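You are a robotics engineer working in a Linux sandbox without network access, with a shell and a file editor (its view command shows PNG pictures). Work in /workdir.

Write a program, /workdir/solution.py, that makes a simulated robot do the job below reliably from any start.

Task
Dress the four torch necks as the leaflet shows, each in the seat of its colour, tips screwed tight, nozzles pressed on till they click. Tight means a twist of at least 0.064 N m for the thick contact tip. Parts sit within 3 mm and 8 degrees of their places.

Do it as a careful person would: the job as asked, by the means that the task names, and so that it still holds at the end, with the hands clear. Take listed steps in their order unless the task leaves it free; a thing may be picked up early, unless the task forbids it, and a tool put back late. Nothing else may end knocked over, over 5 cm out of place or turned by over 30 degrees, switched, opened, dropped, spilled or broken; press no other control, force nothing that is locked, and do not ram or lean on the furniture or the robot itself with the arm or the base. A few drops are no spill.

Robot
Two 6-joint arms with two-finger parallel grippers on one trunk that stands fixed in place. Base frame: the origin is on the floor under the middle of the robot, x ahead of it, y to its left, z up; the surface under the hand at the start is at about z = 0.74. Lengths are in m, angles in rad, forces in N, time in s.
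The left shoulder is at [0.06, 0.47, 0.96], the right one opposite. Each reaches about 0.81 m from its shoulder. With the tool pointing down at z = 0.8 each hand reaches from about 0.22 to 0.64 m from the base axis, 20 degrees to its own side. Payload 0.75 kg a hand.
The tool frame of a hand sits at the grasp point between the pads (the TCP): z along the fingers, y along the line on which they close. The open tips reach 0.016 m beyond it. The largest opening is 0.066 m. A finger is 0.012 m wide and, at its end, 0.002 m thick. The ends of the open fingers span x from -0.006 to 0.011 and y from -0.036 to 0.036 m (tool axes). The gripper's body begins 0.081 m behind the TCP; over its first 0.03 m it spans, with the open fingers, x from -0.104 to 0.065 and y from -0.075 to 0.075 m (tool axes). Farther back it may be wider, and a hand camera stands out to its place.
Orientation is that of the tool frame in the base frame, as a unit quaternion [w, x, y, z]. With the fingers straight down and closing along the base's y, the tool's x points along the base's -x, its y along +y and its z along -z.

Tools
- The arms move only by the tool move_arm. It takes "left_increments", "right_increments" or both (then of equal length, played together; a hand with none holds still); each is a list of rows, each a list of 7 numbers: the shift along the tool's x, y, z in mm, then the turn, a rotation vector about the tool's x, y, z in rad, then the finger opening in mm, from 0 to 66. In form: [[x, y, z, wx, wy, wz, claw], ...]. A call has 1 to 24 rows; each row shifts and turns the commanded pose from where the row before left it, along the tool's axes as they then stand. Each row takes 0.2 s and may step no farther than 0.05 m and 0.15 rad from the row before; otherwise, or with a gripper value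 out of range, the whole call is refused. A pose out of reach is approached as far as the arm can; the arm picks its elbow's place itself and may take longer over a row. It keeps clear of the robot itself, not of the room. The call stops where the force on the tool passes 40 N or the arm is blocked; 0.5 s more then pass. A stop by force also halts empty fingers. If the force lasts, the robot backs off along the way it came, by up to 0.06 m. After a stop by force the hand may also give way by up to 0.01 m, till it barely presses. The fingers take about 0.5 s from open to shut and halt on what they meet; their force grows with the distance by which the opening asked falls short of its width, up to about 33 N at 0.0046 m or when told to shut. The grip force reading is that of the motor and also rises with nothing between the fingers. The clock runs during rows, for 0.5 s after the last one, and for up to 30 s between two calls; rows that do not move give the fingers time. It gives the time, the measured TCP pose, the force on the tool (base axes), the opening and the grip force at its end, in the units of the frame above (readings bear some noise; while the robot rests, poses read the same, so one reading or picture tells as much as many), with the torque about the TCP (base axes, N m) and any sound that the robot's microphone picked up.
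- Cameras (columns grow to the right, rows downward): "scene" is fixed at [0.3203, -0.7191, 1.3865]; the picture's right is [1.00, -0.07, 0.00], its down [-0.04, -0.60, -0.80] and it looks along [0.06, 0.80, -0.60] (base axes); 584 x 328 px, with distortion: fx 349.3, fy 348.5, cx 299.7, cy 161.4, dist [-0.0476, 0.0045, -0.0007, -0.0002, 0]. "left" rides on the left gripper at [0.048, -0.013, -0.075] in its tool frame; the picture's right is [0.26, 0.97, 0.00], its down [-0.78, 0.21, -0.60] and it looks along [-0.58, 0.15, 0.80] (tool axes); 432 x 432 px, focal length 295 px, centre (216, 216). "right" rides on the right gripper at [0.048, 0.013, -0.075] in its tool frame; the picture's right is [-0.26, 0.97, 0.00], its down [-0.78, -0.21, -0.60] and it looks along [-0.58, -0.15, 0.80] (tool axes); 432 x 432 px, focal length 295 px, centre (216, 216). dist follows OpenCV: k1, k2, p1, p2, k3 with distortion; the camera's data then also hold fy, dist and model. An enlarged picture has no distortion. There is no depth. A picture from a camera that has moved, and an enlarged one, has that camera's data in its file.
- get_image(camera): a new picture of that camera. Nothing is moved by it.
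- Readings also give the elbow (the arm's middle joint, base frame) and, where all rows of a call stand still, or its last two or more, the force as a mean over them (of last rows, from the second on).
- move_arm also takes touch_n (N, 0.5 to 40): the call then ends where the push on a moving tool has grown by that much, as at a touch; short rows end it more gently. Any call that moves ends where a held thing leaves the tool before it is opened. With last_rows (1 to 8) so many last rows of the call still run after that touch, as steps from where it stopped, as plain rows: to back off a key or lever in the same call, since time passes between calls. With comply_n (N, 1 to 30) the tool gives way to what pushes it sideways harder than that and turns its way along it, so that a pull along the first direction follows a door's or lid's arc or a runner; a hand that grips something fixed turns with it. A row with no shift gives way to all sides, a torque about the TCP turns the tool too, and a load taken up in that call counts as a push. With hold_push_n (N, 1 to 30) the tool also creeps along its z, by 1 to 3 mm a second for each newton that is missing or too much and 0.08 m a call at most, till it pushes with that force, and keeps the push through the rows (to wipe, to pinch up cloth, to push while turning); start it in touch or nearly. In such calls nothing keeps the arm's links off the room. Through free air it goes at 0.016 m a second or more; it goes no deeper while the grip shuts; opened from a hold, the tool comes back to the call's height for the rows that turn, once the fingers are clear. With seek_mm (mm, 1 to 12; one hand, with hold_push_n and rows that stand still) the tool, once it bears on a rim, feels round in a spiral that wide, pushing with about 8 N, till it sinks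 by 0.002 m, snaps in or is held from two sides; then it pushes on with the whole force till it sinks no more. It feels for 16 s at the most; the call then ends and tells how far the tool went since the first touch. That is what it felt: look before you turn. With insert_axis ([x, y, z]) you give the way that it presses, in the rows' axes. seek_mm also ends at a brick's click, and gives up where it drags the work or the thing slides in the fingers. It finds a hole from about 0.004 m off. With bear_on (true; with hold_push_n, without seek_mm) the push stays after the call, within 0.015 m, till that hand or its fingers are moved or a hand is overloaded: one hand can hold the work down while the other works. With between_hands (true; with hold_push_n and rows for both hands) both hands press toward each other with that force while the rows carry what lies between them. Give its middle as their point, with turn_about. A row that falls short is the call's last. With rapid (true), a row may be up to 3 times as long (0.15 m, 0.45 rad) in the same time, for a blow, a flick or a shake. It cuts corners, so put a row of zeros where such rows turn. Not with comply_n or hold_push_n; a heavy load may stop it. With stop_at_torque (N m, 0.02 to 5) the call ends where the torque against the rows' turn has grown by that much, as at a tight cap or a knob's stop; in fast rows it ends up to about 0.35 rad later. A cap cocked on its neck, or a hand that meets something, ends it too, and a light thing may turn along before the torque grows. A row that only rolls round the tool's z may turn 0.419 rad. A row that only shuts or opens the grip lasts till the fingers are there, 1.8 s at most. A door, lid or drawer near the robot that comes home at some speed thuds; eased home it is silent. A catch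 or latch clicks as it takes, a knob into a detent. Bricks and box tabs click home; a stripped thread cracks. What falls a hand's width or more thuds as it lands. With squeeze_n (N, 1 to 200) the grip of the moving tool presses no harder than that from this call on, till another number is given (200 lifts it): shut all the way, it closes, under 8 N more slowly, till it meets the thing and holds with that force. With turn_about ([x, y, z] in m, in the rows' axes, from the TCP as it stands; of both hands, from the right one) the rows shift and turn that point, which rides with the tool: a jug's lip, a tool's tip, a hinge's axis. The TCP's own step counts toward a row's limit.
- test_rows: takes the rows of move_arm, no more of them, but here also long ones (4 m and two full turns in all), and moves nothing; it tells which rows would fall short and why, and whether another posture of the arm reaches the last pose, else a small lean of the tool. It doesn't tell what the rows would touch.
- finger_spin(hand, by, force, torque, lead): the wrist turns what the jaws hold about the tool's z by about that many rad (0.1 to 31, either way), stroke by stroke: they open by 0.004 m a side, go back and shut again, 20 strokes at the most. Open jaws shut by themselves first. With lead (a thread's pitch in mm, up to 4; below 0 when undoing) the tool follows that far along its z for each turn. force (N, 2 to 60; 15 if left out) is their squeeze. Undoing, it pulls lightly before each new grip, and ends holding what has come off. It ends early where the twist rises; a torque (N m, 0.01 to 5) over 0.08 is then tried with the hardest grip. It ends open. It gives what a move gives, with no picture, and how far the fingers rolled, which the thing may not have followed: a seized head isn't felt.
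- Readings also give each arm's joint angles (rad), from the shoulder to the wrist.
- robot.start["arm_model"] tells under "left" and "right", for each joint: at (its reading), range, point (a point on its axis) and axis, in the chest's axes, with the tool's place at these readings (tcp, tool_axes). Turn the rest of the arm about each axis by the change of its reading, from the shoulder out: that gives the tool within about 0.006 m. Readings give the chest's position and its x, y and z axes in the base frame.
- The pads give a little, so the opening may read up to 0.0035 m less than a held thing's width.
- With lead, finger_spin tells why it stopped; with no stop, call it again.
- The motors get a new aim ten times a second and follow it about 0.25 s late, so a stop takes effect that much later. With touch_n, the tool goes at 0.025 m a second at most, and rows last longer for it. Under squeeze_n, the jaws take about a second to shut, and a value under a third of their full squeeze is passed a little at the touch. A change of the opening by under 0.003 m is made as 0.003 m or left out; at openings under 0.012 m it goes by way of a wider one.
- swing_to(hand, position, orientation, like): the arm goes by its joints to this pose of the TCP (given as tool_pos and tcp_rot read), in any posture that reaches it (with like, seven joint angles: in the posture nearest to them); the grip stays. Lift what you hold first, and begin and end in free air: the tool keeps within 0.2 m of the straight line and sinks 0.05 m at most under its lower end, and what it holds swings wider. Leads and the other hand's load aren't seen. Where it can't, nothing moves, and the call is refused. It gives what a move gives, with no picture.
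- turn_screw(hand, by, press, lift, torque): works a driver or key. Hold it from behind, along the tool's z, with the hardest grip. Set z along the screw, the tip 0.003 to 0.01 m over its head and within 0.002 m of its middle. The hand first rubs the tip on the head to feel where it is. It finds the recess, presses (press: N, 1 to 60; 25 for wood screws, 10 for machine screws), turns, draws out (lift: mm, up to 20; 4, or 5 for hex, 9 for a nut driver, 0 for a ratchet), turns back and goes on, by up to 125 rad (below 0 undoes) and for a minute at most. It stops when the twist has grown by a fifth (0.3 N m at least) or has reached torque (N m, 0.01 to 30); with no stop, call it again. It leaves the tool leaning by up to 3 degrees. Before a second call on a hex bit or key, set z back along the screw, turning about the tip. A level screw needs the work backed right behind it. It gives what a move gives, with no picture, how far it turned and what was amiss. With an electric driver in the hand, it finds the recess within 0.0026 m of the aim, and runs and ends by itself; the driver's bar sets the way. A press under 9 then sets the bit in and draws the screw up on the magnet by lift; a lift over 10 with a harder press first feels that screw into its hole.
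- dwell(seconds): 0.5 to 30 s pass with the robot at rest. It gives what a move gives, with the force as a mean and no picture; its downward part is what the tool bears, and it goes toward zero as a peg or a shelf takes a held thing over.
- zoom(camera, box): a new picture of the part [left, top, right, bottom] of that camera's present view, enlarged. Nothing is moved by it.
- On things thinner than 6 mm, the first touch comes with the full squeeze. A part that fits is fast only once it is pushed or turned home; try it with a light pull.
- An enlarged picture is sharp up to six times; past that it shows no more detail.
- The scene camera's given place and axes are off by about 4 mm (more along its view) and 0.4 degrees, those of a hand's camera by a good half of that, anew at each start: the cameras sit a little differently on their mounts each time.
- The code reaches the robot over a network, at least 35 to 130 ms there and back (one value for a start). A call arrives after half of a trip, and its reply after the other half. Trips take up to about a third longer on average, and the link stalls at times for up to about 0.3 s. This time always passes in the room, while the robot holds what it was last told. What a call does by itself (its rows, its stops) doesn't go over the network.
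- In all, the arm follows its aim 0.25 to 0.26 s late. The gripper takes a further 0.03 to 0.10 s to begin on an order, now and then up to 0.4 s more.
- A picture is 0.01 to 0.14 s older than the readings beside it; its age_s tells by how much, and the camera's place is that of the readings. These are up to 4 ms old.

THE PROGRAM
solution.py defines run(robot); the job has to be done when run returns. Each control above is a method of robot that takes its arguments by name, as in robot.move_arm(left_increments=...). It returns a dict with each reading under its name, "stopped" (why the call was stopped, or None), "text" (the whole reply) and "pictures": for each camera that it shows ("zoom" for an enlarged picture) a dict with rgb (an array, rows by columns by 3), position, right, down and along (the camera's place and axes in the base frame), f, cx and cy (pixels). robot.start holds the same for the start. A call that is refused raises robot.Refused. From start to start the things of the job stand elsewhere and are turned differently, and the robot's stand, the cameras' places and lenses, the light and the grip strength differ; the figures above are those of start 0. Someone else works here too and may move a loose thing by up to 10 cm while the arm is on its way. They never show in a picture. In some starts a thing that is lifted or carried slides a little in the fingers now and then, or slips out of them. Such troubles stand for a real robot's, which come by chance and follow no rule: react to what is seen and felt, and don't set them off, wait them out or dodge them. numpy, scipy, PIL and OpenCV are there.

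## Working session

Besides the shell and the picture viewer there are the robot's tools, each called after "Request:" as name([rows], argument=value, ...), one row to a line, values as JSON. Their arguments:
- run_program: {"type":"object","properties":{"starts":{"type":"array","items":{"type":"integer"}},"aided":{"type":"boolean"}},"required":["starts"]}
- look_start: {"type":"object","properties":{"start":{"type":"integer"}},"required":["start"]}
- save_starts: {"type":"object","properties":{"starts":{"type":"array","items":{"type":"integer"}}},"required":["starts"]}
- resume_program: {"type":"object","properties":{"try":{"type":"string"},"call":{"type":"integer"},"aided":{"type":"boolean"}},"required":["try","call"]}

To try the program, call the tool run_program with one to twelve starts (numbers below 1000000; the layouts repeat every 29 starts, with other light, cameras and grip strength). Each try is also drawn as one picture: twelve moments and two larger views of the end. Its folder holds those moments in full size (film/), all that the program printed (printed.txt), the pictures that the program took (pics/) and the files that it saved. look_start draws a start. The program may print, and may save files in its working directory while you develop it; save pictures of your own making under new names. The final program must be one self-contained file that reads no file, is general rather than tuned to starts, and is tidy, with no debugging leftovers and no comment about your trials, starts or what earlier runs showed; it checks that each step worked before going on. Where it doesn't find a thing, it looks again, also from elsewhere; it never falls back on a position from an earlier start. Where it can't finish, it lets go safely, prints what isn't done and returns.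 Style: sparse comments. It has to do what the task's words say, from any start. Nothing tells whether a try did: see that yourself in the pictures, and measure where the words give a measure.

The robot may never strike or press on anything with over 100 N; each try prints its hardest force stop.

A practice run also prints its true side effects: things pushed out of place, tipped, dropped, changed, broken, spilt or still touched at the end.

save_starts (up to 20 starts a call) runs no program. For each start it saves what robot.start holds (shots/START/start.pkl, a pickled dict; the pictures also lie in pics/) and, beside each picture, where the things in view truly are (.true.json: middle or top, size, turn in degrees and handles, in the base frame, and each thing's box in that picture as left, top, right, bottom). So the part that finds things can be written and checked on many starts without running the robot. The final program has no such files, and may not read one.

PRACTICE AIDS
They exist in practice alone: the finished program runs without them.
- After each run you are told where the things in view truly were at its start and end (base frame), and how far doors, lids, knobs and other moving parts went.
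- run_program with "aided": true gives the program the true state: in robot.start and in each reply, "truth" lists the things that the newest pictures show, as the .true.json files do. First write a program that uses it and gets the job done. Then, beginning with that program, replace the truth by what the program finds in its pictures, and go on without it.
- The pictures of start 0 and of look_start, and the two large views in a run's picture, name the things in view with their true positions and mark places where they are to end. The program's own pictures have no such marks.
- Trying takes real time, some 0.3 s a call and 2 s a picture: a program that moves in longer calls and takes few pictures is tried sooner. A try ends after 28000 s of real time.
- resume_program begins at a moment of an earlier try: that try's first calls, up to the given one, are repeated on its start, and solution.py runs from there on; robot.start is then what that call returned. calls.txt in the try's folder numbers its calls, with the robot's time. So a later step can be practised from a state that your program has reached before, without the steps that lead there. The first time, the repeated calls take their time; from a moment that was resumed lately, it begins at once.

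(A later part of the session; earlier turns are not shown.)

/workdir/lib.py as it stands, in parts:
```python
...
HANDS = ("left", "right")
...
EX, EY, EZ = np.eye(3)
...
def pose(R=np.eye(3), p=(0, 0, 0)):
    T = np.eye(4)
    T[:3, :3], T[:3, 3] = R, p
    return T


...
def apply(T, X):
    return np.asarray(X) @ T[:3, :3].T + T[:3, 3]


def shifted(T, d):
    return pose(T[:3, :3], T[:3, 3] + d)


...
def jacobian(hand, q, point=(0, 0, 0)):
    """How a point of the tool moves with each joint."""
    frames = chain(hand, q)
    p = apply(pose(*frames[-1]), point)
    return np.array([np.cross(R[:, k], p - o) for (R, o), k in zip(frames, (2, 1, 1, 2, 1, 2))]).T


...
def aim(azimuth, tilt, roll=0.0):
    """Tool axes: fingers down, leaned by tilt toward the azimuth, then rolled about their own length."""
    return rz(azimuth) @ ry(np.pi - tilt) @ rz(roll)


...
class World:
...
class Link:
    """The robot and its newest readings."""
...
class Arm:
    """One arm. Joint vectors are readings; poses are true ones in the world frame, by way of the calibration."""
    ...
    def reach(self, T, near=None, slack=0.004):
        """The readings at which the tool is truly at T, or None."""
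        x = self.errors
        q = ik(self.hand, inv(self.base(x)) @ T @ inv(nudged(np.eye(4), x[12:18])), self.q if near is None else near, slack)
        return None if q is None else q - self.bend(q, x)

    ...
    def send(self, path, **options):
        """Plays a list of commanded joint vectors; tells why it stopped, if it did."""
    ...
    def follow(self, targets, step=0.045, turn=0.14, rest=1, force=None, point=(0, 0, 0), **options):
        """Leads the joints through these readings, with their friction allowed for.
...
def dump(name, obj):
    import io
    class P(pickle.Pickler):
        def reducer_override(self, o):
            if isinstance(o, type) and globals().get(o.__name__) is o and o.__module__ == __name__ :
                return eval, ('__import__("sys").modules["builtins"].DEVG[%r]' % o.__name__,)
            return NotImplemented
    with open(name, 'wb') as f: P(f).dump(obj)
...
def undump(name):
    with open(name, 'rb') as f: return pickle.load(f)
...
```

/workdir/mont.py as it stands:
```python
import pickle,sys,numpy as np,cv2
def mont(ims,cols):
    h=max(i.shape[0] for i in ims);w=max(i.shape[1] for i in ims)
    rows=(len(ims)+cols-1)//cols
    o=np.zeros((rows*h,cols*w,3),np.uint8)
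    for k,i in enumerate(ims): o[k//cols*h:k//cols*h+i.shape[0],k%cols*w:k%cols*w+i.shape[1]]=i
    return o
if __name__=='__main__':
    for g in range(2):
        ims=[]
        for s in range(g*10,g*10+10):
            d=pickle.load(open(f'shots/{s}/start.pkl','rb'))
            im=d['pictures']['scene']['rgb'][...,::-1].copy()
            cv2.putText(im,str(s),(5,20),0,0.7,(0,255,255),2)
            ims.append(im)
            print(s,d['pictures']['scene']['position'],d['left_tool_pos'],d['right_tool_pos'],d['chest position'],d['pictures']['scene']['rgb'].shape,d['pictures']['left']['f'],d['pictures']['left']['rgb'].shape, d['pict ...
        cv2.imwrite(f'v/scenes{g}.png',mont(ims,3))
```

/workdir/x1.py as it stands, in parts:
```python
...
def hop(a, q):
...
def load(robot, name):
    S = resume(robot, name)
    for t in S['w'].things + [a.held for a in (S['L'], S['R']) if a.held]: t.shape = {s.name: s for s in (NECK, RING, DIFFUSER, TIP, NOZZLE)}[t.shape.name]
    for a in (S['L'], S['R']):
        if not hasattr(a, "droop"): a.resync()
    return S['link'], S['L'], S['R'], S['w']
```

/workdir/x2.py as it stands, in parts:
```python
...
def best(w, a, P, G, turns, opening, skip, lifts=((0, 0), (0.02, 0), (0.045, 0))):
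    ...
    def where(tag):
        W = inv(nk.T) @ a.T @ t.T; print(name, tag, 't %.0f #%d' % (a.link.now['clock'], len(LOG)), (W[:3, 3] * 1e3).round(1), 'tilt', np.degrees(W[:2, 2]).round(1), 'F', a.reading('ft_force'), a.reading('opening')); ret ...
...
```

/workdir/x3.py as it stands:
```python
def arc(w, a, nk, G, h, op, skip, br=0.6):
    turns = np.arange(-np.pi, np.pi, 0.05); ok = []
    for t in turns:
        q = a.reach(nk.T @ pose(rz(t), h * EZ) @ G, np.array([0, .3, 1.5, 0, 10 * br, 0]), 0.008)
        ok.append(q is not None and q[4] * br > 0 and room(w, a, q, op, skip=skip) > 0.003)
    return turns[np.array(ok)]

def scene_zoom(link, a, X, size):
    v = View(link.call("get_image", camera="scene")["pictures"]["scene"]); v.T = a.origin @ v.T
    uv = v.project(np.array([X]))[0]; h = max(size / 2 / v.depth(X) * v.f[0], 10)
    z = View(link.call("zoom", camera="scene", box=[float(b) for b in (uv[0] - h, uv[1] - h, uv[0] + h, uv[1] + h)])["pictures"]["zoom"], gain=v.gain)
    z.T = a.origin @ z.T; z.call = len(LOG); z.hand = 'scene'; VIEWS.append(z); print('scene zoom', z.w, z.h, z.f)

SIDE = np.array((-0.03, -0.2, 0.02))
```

View /workdir/v/a.png

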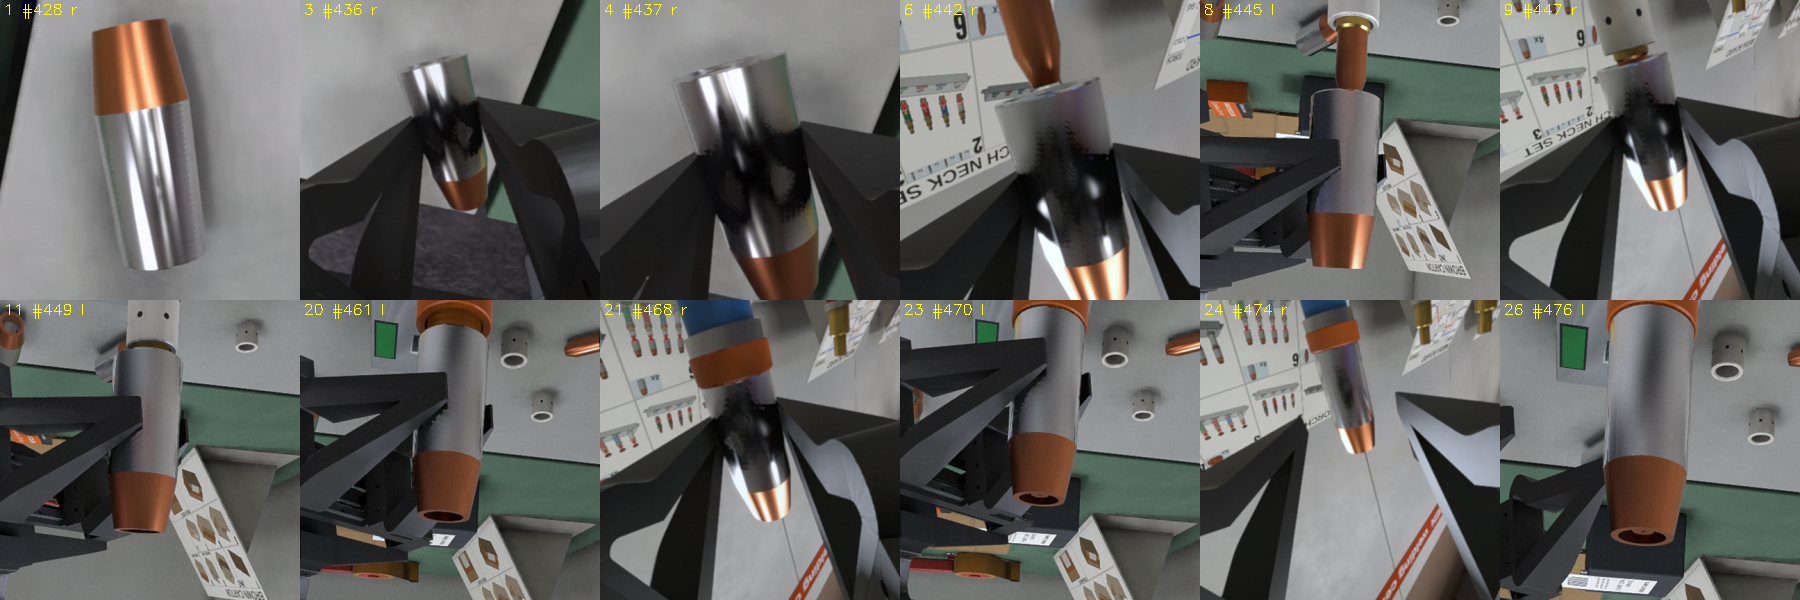

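```bash
cd /workdir; ls shots | tr '\n' ' '; ls shots/3 shots/3/pics; python - <<'EOF'
import json,glob,numpy as np,pickle
out={}
for s in range(20):
    things={}
    for f in glob.glob(f'shots/{s}/pics/*.true.json'):
        d=json.load(open(f)); d=d if isinstance(d,list) else d.get('things',d)
        for t in d:
            things[(t['name'],tuple(np.round(t['centre'][:2],3)))]=t
    names=[k[0] for k in things]
    print(s,[sum(n.endswith(x) for n in names) for x in ('neck','ring','diffuser','tip','nozzle')], set(names)-{'white torch neck','blue torch neck','red torch neck','green torch neck','insulator ring','gas diffuser','thick contact tip','wide gas nozzle'})
print(t)
EOF
```

```text
0 1 10 11 12 13 14 15 16 17 18 19 2 3 4 5 6 7 8 9 shots/3:
pics
start.pkl

shots/3/pics:
000_left.json
000_left.png
000_left.true.json
000_right.json
000_right.png
000_right.true.json
000_scene.json
000_scene.png
000_scene.true.json
0 [4, 4, 4, 2, 2] set()
1 [4, 4, 4, 2, 2] set()
2 [4, 4, 4, 2, 2] set()
3 [4, 4, 4, 2, 2] set()
4 [4, 4, 4, 2, 2] set()
5 [4, 4, 4, 2, 2] set()
6 [4, 4, 4, 2, 2] set()
7 [4, 4, 4, 2, 2] set()
8 [4, 4, 4, 2, 2] set()
9 [4, 4, 4, 2, 2] set()
10 [4, 4, 4, 2, 2] set()
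11 [4, 4, 4, 2, 2] set()
12 [4, 4, 4, 2, 2] set()
13 [4, 4, 4, 2, 2] set()
14 [4, 3, 4, 3, 2] set()
15 [4, 4, 4, 2, 2] set()
16 [4, 4, 4, 2, 2] set()
17 [4, 4, 4, 2, 2] set()
18 [4, 4, 4, 2, 2] set()
19 [4, 4, 4, 2, 2] set()
{'name': 'wide gas nozzle', 'centre': [0.516, -0.4, 0.754], 'size': [0.028, 0.028, 0.067], 'yaw': 104.0, 'tilt': 90, 'foot_top_z': [0.74, 0.768]}
```

```bash
cd /workdir; cat > e19.py <<'EOF'
def run(robot):
    link = Link(robot); arms = [Arm(link, h) for h in HANDS]; w = World(); out = []
    for a, s in zip(arms, (1, -1)): a.park = a.reach(pose(aim(0, 0), (0.28, 0.47 * s, 1.05)))
    hop(arms[1], arms[1].park)
    for a, s in zip(arms, (1, -1)):
        for name, az, tilt, p, br in (('tip', 0.2, 80, (0.52, 0.05, 0.95), -1), ('ring', -0.6, 30, (0.52, 0.05, 0.94), 1), ('neck', -0.2, 50, (0.5, 0.05, 0.94), 1), ('pick', -0.2, 10, (0.33, 0.1, 0.93), 1)):
            T = pose(aim(az * s, np.radians(tilt)), np.multiply(p, (1, s, 1)))
            q = a.reach(T, np.array([0, .3, 1.5, 0, 6 * br, 0])); hop(a, a.reach(shifted(T, 0.03 * EZ), q)); pt = (0, 0, 0.012)
            err = lambda T: ((apply(a.T, pt) - apply(T, pt)) * 1e3).round(1)
            print(a.hand, name, np.degrees(q).round())
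            for mode in ('ilc', 'ilc_slow', 'fine'):
                es = []
                for k in range(6):
                    q = a.reach(T); d = a.reach(shifted(T, -0.008 * EZ)) - q
                    if mode == 'fine': a.follow([q] if k else [q - 2 * d, q])
                    else:
                        back = np.sign(d) * np.maximum(np.abs(d), np.radians(0.4))
                        a.follow([q - back] + ([q - back, q - back * .66, q - back * .33] if mode == 'ilc_slow' else []) + [q])
                    es.append(err(T)); out.append((a.hand, name, mode, q, a.q, a.cmd.copy(), a.droop.copy()))
                for dz in (0.004, 0.008):
                    T1 = shifted(T, -dz * EZ); a.follow([a.reach(T1)]); es.append(err(T1))
                print('  ', mode, *es)
        hop(a, a.park)
    dump('id.pkl', out)
EOF
./mk x1.py x2.py x3.py e19.py
```

```text
(no output)
```

Request:
run_program(starts=[1])

```text
start 1: the program ran to its end; ended at 280 s after 205 calls; force stops 0; side effects: none; picture: runs/026_start1/film.png
truly, at the start (base frame, m): white torch neck middle [0.5, 0.215, 0.811], turned -70.0 degrees; insulator ring middle [0.597, 0.022, 0.745], turned -170.0 degrees; gas diffuser middle [0.44, -0.28, 0.749], turned -56.0 degrees; blue torch neck middle [0.36, 0.215, 0.811], turned -125.0 degrees; insulator ring middle [0.618, -0.08, 0.745], turned 0.0 degrees; gas diffuser middle [0.697, -0.266, 0.749], turned 134.0 degrees; red torch neck middle [0.57, 0.215, 0.811], turned -30.0 degrees; insulator ring middle [0.454, 0.078, 0.745], turned 2.0 degrees; gas diffuser middle [0.386, -0.167, 0.749], turned -89.0 degrees; green torch neck middle [0.43, 0.215, 0.811], turned -90.0 degrees; insulator ring middle [0.352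, -0.271, 0.745], turned 18.0 degrees; gas diffuser middle [0.277, -0.351, 0.749], turned 30.0 degrees; thick contact tip middle [0.344, 0.281, 0.746], turned 11.0 degrees; wide gas nozzle middle [0.587, -0.143, 0.754], turned 109.0 degrees; wide gas nozzle middle [0.343, 0.094, 0.754], turned 117.0 degrees; thick contact tip middle [0.412, 0.285, 0.746], turned -163.0 degrees
truly, at the end (base frame, m): white torch neck middle [0.5, 0.215, 0.811], turned -70.0 degrees; insulator ring middle [0.597, 0.022, 0.745], turned -170.0 degrees; gas diffuser middle [0.44, -0.28, 0.749], turned -56.0 degrees; blue torch neck middle [0.36, 0.215, 0.811], turned -125.0 degrees; insulator ring middle [0.618, -0.08, 0.745], turned 0.0 degrees; gas diffuser middle [0.697, -0.266, 0.749], turned 134.0 degrees; red torch neck middle [0.57, 0.215, 0.811], turned -30.0 degrees; insulator ring middle [0.454, 0.078, 0.745], turned 2.0 degrees; green torch neck middle [0.43, 0.215, 0.811], turned -90.0 degrees; insulator ring middle [0.352, -0.271, 0.745], turned 18.0 degrees; gas diffuser middle [0.277, -0.351, 0.749], turned 30.0 degrees; thick contact tip middle [0.344, 0.281, 0.746], turned 11.0 degrees; wide gas nozzle middle [0.587, -0.143, 0.754], turned 109.0 degrees; wide gas nozzle middle [0.343, 0.094, 0.754], turned 117.0 degrees; thick contact tip middle [0.412, 0.285, 0.746], turned -163.0 degrees; wide gas nozzle middle [0.446, -0.034, 0.754], turned 104.0 degrees
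] [-0.3 -0.1 -0.9]
   fine [-0.2  1.3  2.6] [-0.5  1.2 -3.4] [ 0.  -1.1  1.4] [-0.3  0.3  0.7] [0.2 0.4 1.1] [0.4 0.3 0. ] [ 0.1  0.1 -2.1] [ 0.2 -0.4 -2.2]
left pick [-57.  18.  91.   8.  64. -49.]
   ilc [ 2.3  0.7 -0.7] [ 1.5 -0.6 -1.5] [ 0.9  0.7 -0.2] [-0.2 -0.9 -0.1] [ 1.2  0.5 -1.4] [-1.6 -0.4 -2.5] [-0.3  1.3  0.3] [ 0.7 -0.6  0. ]
   ilc_slow [ 0.  -0.3  1.8] [ 0.2 -0.2 -0.4] [-0.2 -0.5  0.3] [ 1.7  1.8 -1.1] [-1.4 -1.  -0.1] [ 0.7  0.4 -0.1] [-0.3  0.  -0.3] [0.4 0.6 0.1]
   fine [ 0.8  0.7 -1.2] [-1.1  2.5 -2.9] [ 0.2 -0.2  1.7] [ 0.   0.2 -1.2] [-0.7 -0.2  0.5] [ 0.2  0.1 -0.6] [ 0.9 -1.   0.3] [ 0.4 -0.3  1.4]
right tip [ 60.  48.  68.  91. -69. -66.]
   ilc [ 2.  -1.7  1. ] [-0.1 -0.2 -0.7] [ 0.2  0.2 -4.3] [0.5 1.5 0.9] [0.1 0.9 0.3] [-1.4  0.3 -0.2] [0.  0.1 1.6] [ 0.8 -0.2  1.3]
   ilc_slow [ 1.2  0.9 -1.8] [ 0.2  1.8 -4. ] [-0.3 -0.5 -5.6] [-0.1  0.9  2.2] [ 0.9 -1.7  0.5] [-0.8 -0.1 -0.1] [-0.6  0.5 -0.5] [-0.5  0.  -1.2]
   fine [ 0.6 -2.1 -1. ] [-0.8 -0.6 -1.5] [-0.5  0.6 -0.3] [-0.3  0.9 -0.1] [-0.3  0.1 -0.3] [0.4 0.4 0.4] [0.6 0.1 1.1] [-0.1 -0.7  1.8]
right ring [44. 37. 63. -6. 51. 12.]
   ilc [-0.8  1.2  1.1] [-0.3  1.3  1.8] [-0.5  0.  -0.5] [-0.6  2.   1.9] [ 0.1  1.2 -1.9] [ 1.  -0.9 -2.8] [0.8 0.5 1.2] [-0.2 -0.8 -0.1]
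   ilc_slow [-1.2  0.5 -1.7] [-0.4 -2.   1.5] [ 0.9  0.2 -0.5] [1.2 1.  0. ] [-0.5  0.5 -3.6] [ 1.5 -0.6  2.3] [-2.3  1.   0.3] [ 0.3 -1.5 -2.2]
   fine [-0.4  1.3  1.7] [-0.   0.4 -1.3] [ 1.  -0.6 -0.8] [ 0.8 -0.9  0.3] [-0.4  0.7  1.1] [ 0.4 -0.5 -0.9] [-1.9  1.6  2.6] [ 0.6 -0.6 -0.6]
right neck [ 53.  32.  81. -54.  39.  77.]
   ilc [ 1.  -2.1  0.5] [ 0.1 -0.2 -0.9] [ 0.7  0.1 -1.3] [-0.5 -1.  -2. ] [ 0.1  0.  -0.4] [-0.4  1.2  1.4] [-0.3  0.1 -0.3] [-0.2  1.3  1.7]
   ilc_slow [ 0.5  0.5 -1.4] [-0.5  0.5 -1.5] [ 0.7  0.1 -0.3] [0.8 0.1 0.7] [ 0.2  0.2 -0.9] [-0.2 -1.  -0.7] [ 0.3 -0.4  0.1] [ 0.3 -0.1  1.4]
   fine [-0.7  0.3 -1.8] [-0.2  0.2 -1.6] [ 0.2 -0.8 -0.8] [-0.2 -1.  -0.9] [ 0.8 -0.6  1.2] [-0.2  0.7  0.9] [ 1.1 -0.1 -0.3] [-0.7  0.6 -0.5]
right pick [57. 18. 91. -8. 64. 49.]
   ilc [ 0.3  0.2 -0.3] [-0.1  0.3 -2. ] [ 0.5 -0.7 -0.6] [-0.1  0.7  0. ] [ 3.7 -0.8 -0.7] [-0.8  0.2  0.1] [-1.1 -0.1  0.8] [ 0.2 -1.1 -1.1]
   ilc_slow [1.2 1.4 0.2] [ 0.6 -0.6 -1.8] [ 0.8 -0.8 -1.6] [ 0.4  0.7 -0.1] [0.6 0.4 0.5] [-0.7  1.   0.3] [ 0.8 -0.9 -1.3] [ 1.1 -0.3 -0.8]
   fine [-0.7  1.   1.1] [ 1.1 -0.5 -0.9] [ 0.2 -0.5  2.5] [ 0.1  0.2 -0.8] [ 0.   0.4 -1. ] [-0.  -0.3  1. ] [-0.7 -0.5 -0.9] [-0.2 -0.  -0.9]
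```

```bash
cd /workdir; python - <<'EOF'
exec(open('off.py').read())
D=undump('runs/026_start1/id.pkl')
np.set_printoptions(precision=2)
for h,n in (('right','tip'),('right','ring'),('left','pick')):
    print(h,n)
    for d in D:
        if d[0]==h and d[1]==n and d[2]!='fine': print(d[2][:5].ljust(5),'cmd-tgt',np.degrees(d[5]-d[3]),'q-cmd',np.degrees(d[4]-d[5]))
EOF
sed -n 20,26p runs/026_start1/calls.txt; ls runs/026_start1
```

```text
right tip
ilc   cmd-tgt [-0.28  0.02  0.5  -0.45  0.15  0.2 ] q-cmd [ 0.03 -0.06 -0.72  0.67 -0.12 -0.42]
ilc   cmd-tgt [ 0.48  0.05  0.66 -0.54  0.15  0.29] q-cmd [-0.51 -0.18 -0.45  0.69  0.08 -0.58]
ilc   cmd-tgt [ 0.47  0.15  0.51 -0.6   0.15  0.4 ] q-cmd [-0.5   0.23 -0.59  0.77  0.   -0.74]
ilc   cmd-tgt [ 0.47 -0.15  0.57 -0.67  0.15  0.54] q-cmd [-0.49  0.1  -0.73  0.66  0.21 -1.12]
ilc   cmd-tgt [ 0.47 -0.11  0.68 -0.67  0.13  0.77] q-cmd [-0.49 -0.03 -0.45  0.43  0.24 -0.34]
ilc   cmd-tgt [ 0.47 -0.    0.52 -0.67  0.1   0.6 ] q-cmd [-0.36 -0.24 -0.08  0.65  0.04 -0.44]
ilc_s cmd-tgt [ 0.39  0.33  0.07 -0.48  0.09  0.54] q-cmd [-0.44  0.22 -0.72  0.5  -0.17 -0.66]
ilc_s cmd-tgt [ 0.43  0.33  0.52 -0.49  0.12  0.59] q-cmd [-0.42  0.06 -0.64  0.48  0.3  -0.58]
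ilc_s cmd-tgt [ 0.43  0.33  0.61 -0.49 -0.05  0.59] q-cmd [-0.4   0.27 -0.86  0.86 -0.18 -0.66]
ilc_s cmd-tgt [ 0.43 -0.15  0.79 -0.64  0.04  0.61] q-cmd [-0.38  0.05 -1.02  0.72 -0.05 -0.82]
ilc_s cmd-tgt [-0.13 -0.07  0.95 -0.67  0.05  0.7 ] q-cmd [-0.02 -0.03 -0.81  0.61 -0.12 -0.74]
ilc_s cmd-tgt [ 0.55  0.01  0.85 -0.67  0.08  0.72] q-cmd [-0.48 -0.08 -0.54  0.39 -0.16 -0.23]
right ring
ilc   cmd-tgt [ 0.28  0.02  0.5  -0.45 -0.15 -0.03] q-cmd [-0.29 -0.02 -0.73  0.97  0.35 -0.54]
ilc   cmd-tgt [ 0.28  0.02  0.66 -0.66 -0.23  0.33] q-cmd [-0.29 -0.03 -0.97  1.13  0.42 -0.89]
ilc   cmd-tgt [ 0.28  0.03  0.88 -0.85 -0.31  0.56] q-cmd [-0.24 -0.13 -0.58  0.79  0.05 -0.79]
ilc   cmd-tgt [ 0.28  0.11  0.67 -0.82 -0.2   0.42] q-cmd [-0.16 -0.13 -0.94  1.02  0.27 -0.38]
ilc   cmd-tgt [-0.27  0.12  0.86 -0.9  -0.23  0.65] q-cmd [ 0.36  0.11 -0.87  0.82 -0.07 -0.44]
ilc   cmd-tgt [-0.34 -0.06  0.87 -0.9  -0.11  0.65] q-cmd [ 0.31  0.26 -0.68  0.5  -0.21 -0.41]
ilc_s cmd-tgt [ 0.27 -0.06  0.85 -0.99 -0.15  0.65] q-cmd [-0.12  0.01 -0.42  0.76 -0.21 -0.78]
ilc_s cmd-tgt [-0.41 -0.02  0.85 -0.99 -0.13  0.57] q-cmd [ 0.28 -0.5  -0.2   1.05 -0.12 -0.65]
ilc_s cmd-tgt [ 0.25  0.4   0.39 -1.02 -0.13  0.7 ] q-cmd [-0.2  -0.34 -0.31  0.62 -0.21 -0.54]
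ilc_s cmd-tgt [-0.35  0.35  0.39 -0.86 -0.11  0.7 ] q-cmd [ 0.22 -0.24 -0.47  1.28 -0.31 -1.08]
ilc_s cmd-tgt [ 0.31  0.35  0.45 -1.02 -0.06  0.85] q-cmd [-0.18  0.04 -0.56  0.79  0.16 -0.66]
ilc_s cmd-tgt [-0.36  0.03  0.53 -0.93 -0.1   0.85] q-cmd [ 0.18 -0.34 -0.25  1.04 -0.42 -0.91]
left pick
ilc   cmd-tgt [ 0.28  0.02  0.5  -0.15 -0.15  0.44] q-cmd [ 0.01  0.02 -0.4   0.16 -0.23 -0.23]
ilc   cmd-tgt [-0.52 -0.01  0.43 -0.15  0.    0.42] q-cmd [ 0.47  0.36 -0.63  0.56 -0.1   0.12]
ilc   cmd-tgt [ 0.08 -0.29  0.57 -0.31  0.   -0.19] q-cmd [ 0.    0.47 -0.82  0.41  0.34  0.44]
ilc   cmd-tgt [-0.55 -0.29  0.75 -0.31 -0.14 -0.03] q-cmd [ 0.27  0.46 -0.96  0.75  0.29  0.01]
ilc   cmd-tgt [ 0.23 -0.29  0.9  -0.37 -0.2  -0.29] q-cmd [-0.18  0.48 -0.88  0.66  0.08 -0.07]
ilc   cmd-tgt [-0.37 -0.29  0.89 -0.37 -0.2  -0.29] q-cmd [ 0.19  0.28 -0.35  0.37 -0.44 -0.01]
ilc_s cmd-tgt [-0.31 -0.33  0.63 -0.34 -0.   -0.29] q-cmd [ 0.28  0.14 -0.68  0.36  0.03  0.33]
ilc_s cmd-tgt [-0.31 -0.17  0.67 -0.34 -0.01 -0.31] q-cmd [ 0.31  0.23 -0.66  0.36 -0.08  0.12]
ilc_s cmd-tgt [-0.31 -0.22  0.67 -0.34 -0.01 -0.31] q-cmd [ 0.26  0.31 -0.88  0.29  0.23  0.6 ]
ilc_s cmd-tgt [ 0.25 -0.22  0.82 -0.32 -0.1  -0.13] q-cmd [ 0.03  0.32 -0.76  0.36  0.14  0.11]
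ilc_s cmd-tgt [-0.54 -0.22  0.78 -0.32 -0.12 -0.42] q-cmd [ 0.23  0.22 -0.75  0.54  0.1   0.1 ]
ilc_s cmd-tgt [ 0.27 -0.22  0.78 -0.32 -0.12 -0.42] q-cmd [-0.17  0.21 -0.74  0.33  0.04  0.35]
20 33.5 s move_arm
21 34.4 s move_arm
22 35.4 s move_arm
23 36.3 s move_arm
24 37.2 s move_arm
25 38.2 s move_arm
26 39.1 s move_arm
calls.txt
film
film.png
id.pkl
pics
printed.txt
solution.py
```

```bash
cd /workdir; cat > e20.py <<'EOF'
def nudge(a, dq, trust):
    q = a.q; lead = a.SLACK * np.sign(dq)
    a.send([q + dq - a.droop + lead] * 2)
    seen = a.cmd - a.q + a.droop; slid = (a.q - q) * np.sign(dq) > np.radians(0.03)
    a.droop += np.where(slid, trust * (lead - seen), np.where(dq != 0, 1, 0.7) * (np.clip(seen, -a.SLACK, a.SLACK) - seen))

def correction(a, e, pt, weights=(1, 1, 0.25)):
    J = jacobian(a.hand, a.q, pt)[:, :3] * np.array(weights)[:, None]; best = None
    for use in ((0,), (1,), (2,), (0, 1), (0, 2), (1, 2), (0, 1, 2)):
        x = np.linalg.lstsq(J[:, use], e * weights, rcond=None)[0]; c = np.linalg.norm(J[:, use] @ x - e * weights) ** 2 + len(use) * 0.0003 ** 2
        if best is None or c < best[0]: dq = np.zeros(6); dq[list(use)] = x; best = c, dq
    return best[1]

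def run(robot):
    link = Link(robot); arms = [Arm(link, h) for h in HANDS]; w = World(); rng = np.random.default_rng(0); S = {}
    for a, s in zip(arms, (1, -1)): a.park = a.reach(pose(aim(0, 0), (0.28, 0.47 * s, 1.05)))
    hop(arms[1], arms[1].park)
    for a, s in zip(arms, (1, -1)):
        for name, az, tilt, p, br in (('tip', 0.2, 80, (0.52, 0.05, 0.95), -1), ('ring', -0.6, 30, (0.52, 0.05, 0.94), 1), ('neck', -0.2, 50, (0.5, 0.05, 0.94), 1)):
            T = pose(aim(az * s, np.radians(tilt)), np.multiply(p, (1, s, 1)))
            q = a.reach(T, np.array([0, .3, 1.5, 0, 6 * br, 0])); hop(a, a.reach(shifted(T, 0.03 * EZ), q)); pt = (0, 0, 0.012)
            err = lambda T: apply(T, pt) - apply(a.T, pt)
            for k in range(12):
                mode = 'AB'[k % 2]
                a.follow([a.reach(shifted(T, 0.015 * EZ)), a.reach(T)]); n = 0
                while n < 8 and np.linalg.norm(err(T) * (1, 1, 0.25)) > 0.0006:
                    a.follow([a.reach(T)]) if mode == 'A' else nudge(a, correction(a, err(T), pt), 0.6); n += 1
                e0 = err(T); T1 = shifted(T, -0.006 * EZ)
                if mode == 'A': a.follow([a.reach(T1)])
                else: nudge(a, np.eye(6)[1] * err(T1)[2] / jacobian(a.hand, a.q, pt)[2, 1], 0.6)
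                S.setdefault((name, mode), []).append((n, *e0 * 1e3, *err(T1) * 1e3))
        hop(a, a.park)
    for k, v in S.items(): v = np.array(v); print(k, 'n', v[:, 0].mean().round(1), v[:, 0].max(), 'rms', np.sqrt((v[:, 1:] ** 2).mean(0)).round(2), 'mean', v[:, 4:].mean(0).round(2), 'max', np.abs(v[:, 4:]).max(0).round(1))
EOF
./mk x1.py x2.py x3.py e20.py
```

```text
(no output)
```

Request:
run_program(starts=[1])

```text
start 1: the program ran to its end; ended at 385 s after 354 calls; force stops 0; side effects: none; picture: runs/027_start1/film.png
truly, at the start (base frame, m): white torch neck middle [0.5, 0.215, 0.811], turned -70.0 degrees; insulator ring middle [0.597, 0.022, 0.745], turned -170.0 degrees; gas diffuser middle [0.44, -0.28, 0.749], turned -56.0 degrees; blue torch neck middle [0.36, 0.215, 0.811], turned -125.0 degrees; insulator ring middle [0.618, -0.08, 0.745], turned 0.0 degrees; gas diffuser middle [0.697, -0.266, 0.749], turned 134.0 degrees; red torch neck middle [0.57, 0.215, 0.811], turned -30.0 degrees; insulator ring middle [0.454, 0.078, 0.745], turned 2.0 degrees; gas diffuser middle [0.386, -0.167, 0.749], turned -89.0 degrees; green torch neck middle [0.43, 0.215, 0.811], turned -90.0 degrees; insulator ring middle [0.352, -0.271, 0.745], turned 18.0 degrees; gas diffuser middle [0.277, -0.351, 0.749], turned 30.0 degrees; thick contact tip middle [0.344, 0.281, 0.746], turned 11.0 degrees; wide gas nozzle middle [0.587, -0.143, 0.754], turned 109.0 degrees; wide gas nozzle middle [0.343, 0.094, 0.754], turned 117.0 degrees; thick contact tip middle [0.412, 0.285, 0.746], turned -163.0 degrees
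truly, at the end (base frame, m): white torch neck middle [0.5, 0.215, 0.811], turned -70.0 degrees; insulator ring middle [0.597, 0.022, 0.745], turned -170.0 degrees; gas diffuser middle [0.44, -0.28, 0.749], turned -56.0 degrees; blue torch neck middle [0.36, 0.215, 0.811], turned -125.0 degrees; insulator ring middle [0.618, -0.08, 0.745], turned 0.0 degrees; gas diffuser middle [0.697, -0.266, 0.749], turned 134.0 degrees; red torch neck middle [0.57, 0.215, 0.811], turned -30.0 degrees; insulator ring middle [0.454, 0.078, 0.745], turned 2.0 degrees; green torch neck middle [0.43, 0.215, 0.811], turned -90.0 degrees; insulator ring middle [0.352, -0.271, 0.745], turned 18.0 degrees; gas diffuser middle [0.277, -0.351, 0.749], turned 30.0 degrees; thick contact tip middle [0.344, 0.281, 0.746], turned 11.0 degrees; wide gas nozzle middle [0.587, -0.143, 0.754], turned 109.0 degrees; wide gas nozzle middle [0.343, 0.094, 0.754], turned 117.0 degrees; thick contact tip middle [0.412, 0.285, 0.746], turned -163.0 degrees; wide gas nozzle middle [0.446, -0.034, 0.754], turned 104.0 degrees
('tip', 'A') n 1.7 4.0 rms [0.17 0.36 0.88 0.44 0.59 1.64] mean [-0.15 -0.19 -0.12] max [1.  1.6 3.2]
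('tip', 'B') n 3.0 8.0 rms [0.3  0.3  0.8  0.32 0.39 1.91] mean [ 0.1  -0.1  -0.57] max [0.7 1.1 3.6]
('ring', 'A') n 4.2 8.0 rms [0.42 0.63 0.87 0.72 0.91 1.57] mean [ 0.26 -0.14 -0.89] max [2.  1.9 2.9]
('ring', 'B') n 2.2 7.0 rms [0.32 0.22 0.74 0.55 0.54 2.33] mean [ 0.25 -0.15 -0.86] max [1.7 1.  4.7]
('neck', 'A') n 2.3 8.0 rms [0.32 0.26 0.87 0.57 1.11 1.26] mean [-0.16  0.28 -0.36] max [1.1 1.9 2.4]
('neck', 'B') n 3.2 8.0 rms [0.31 0.24 1.05 0.48 0.49 1.32] mean [ 0.11 -0.03 -0.49] max [0.9 1.  2.6]
```

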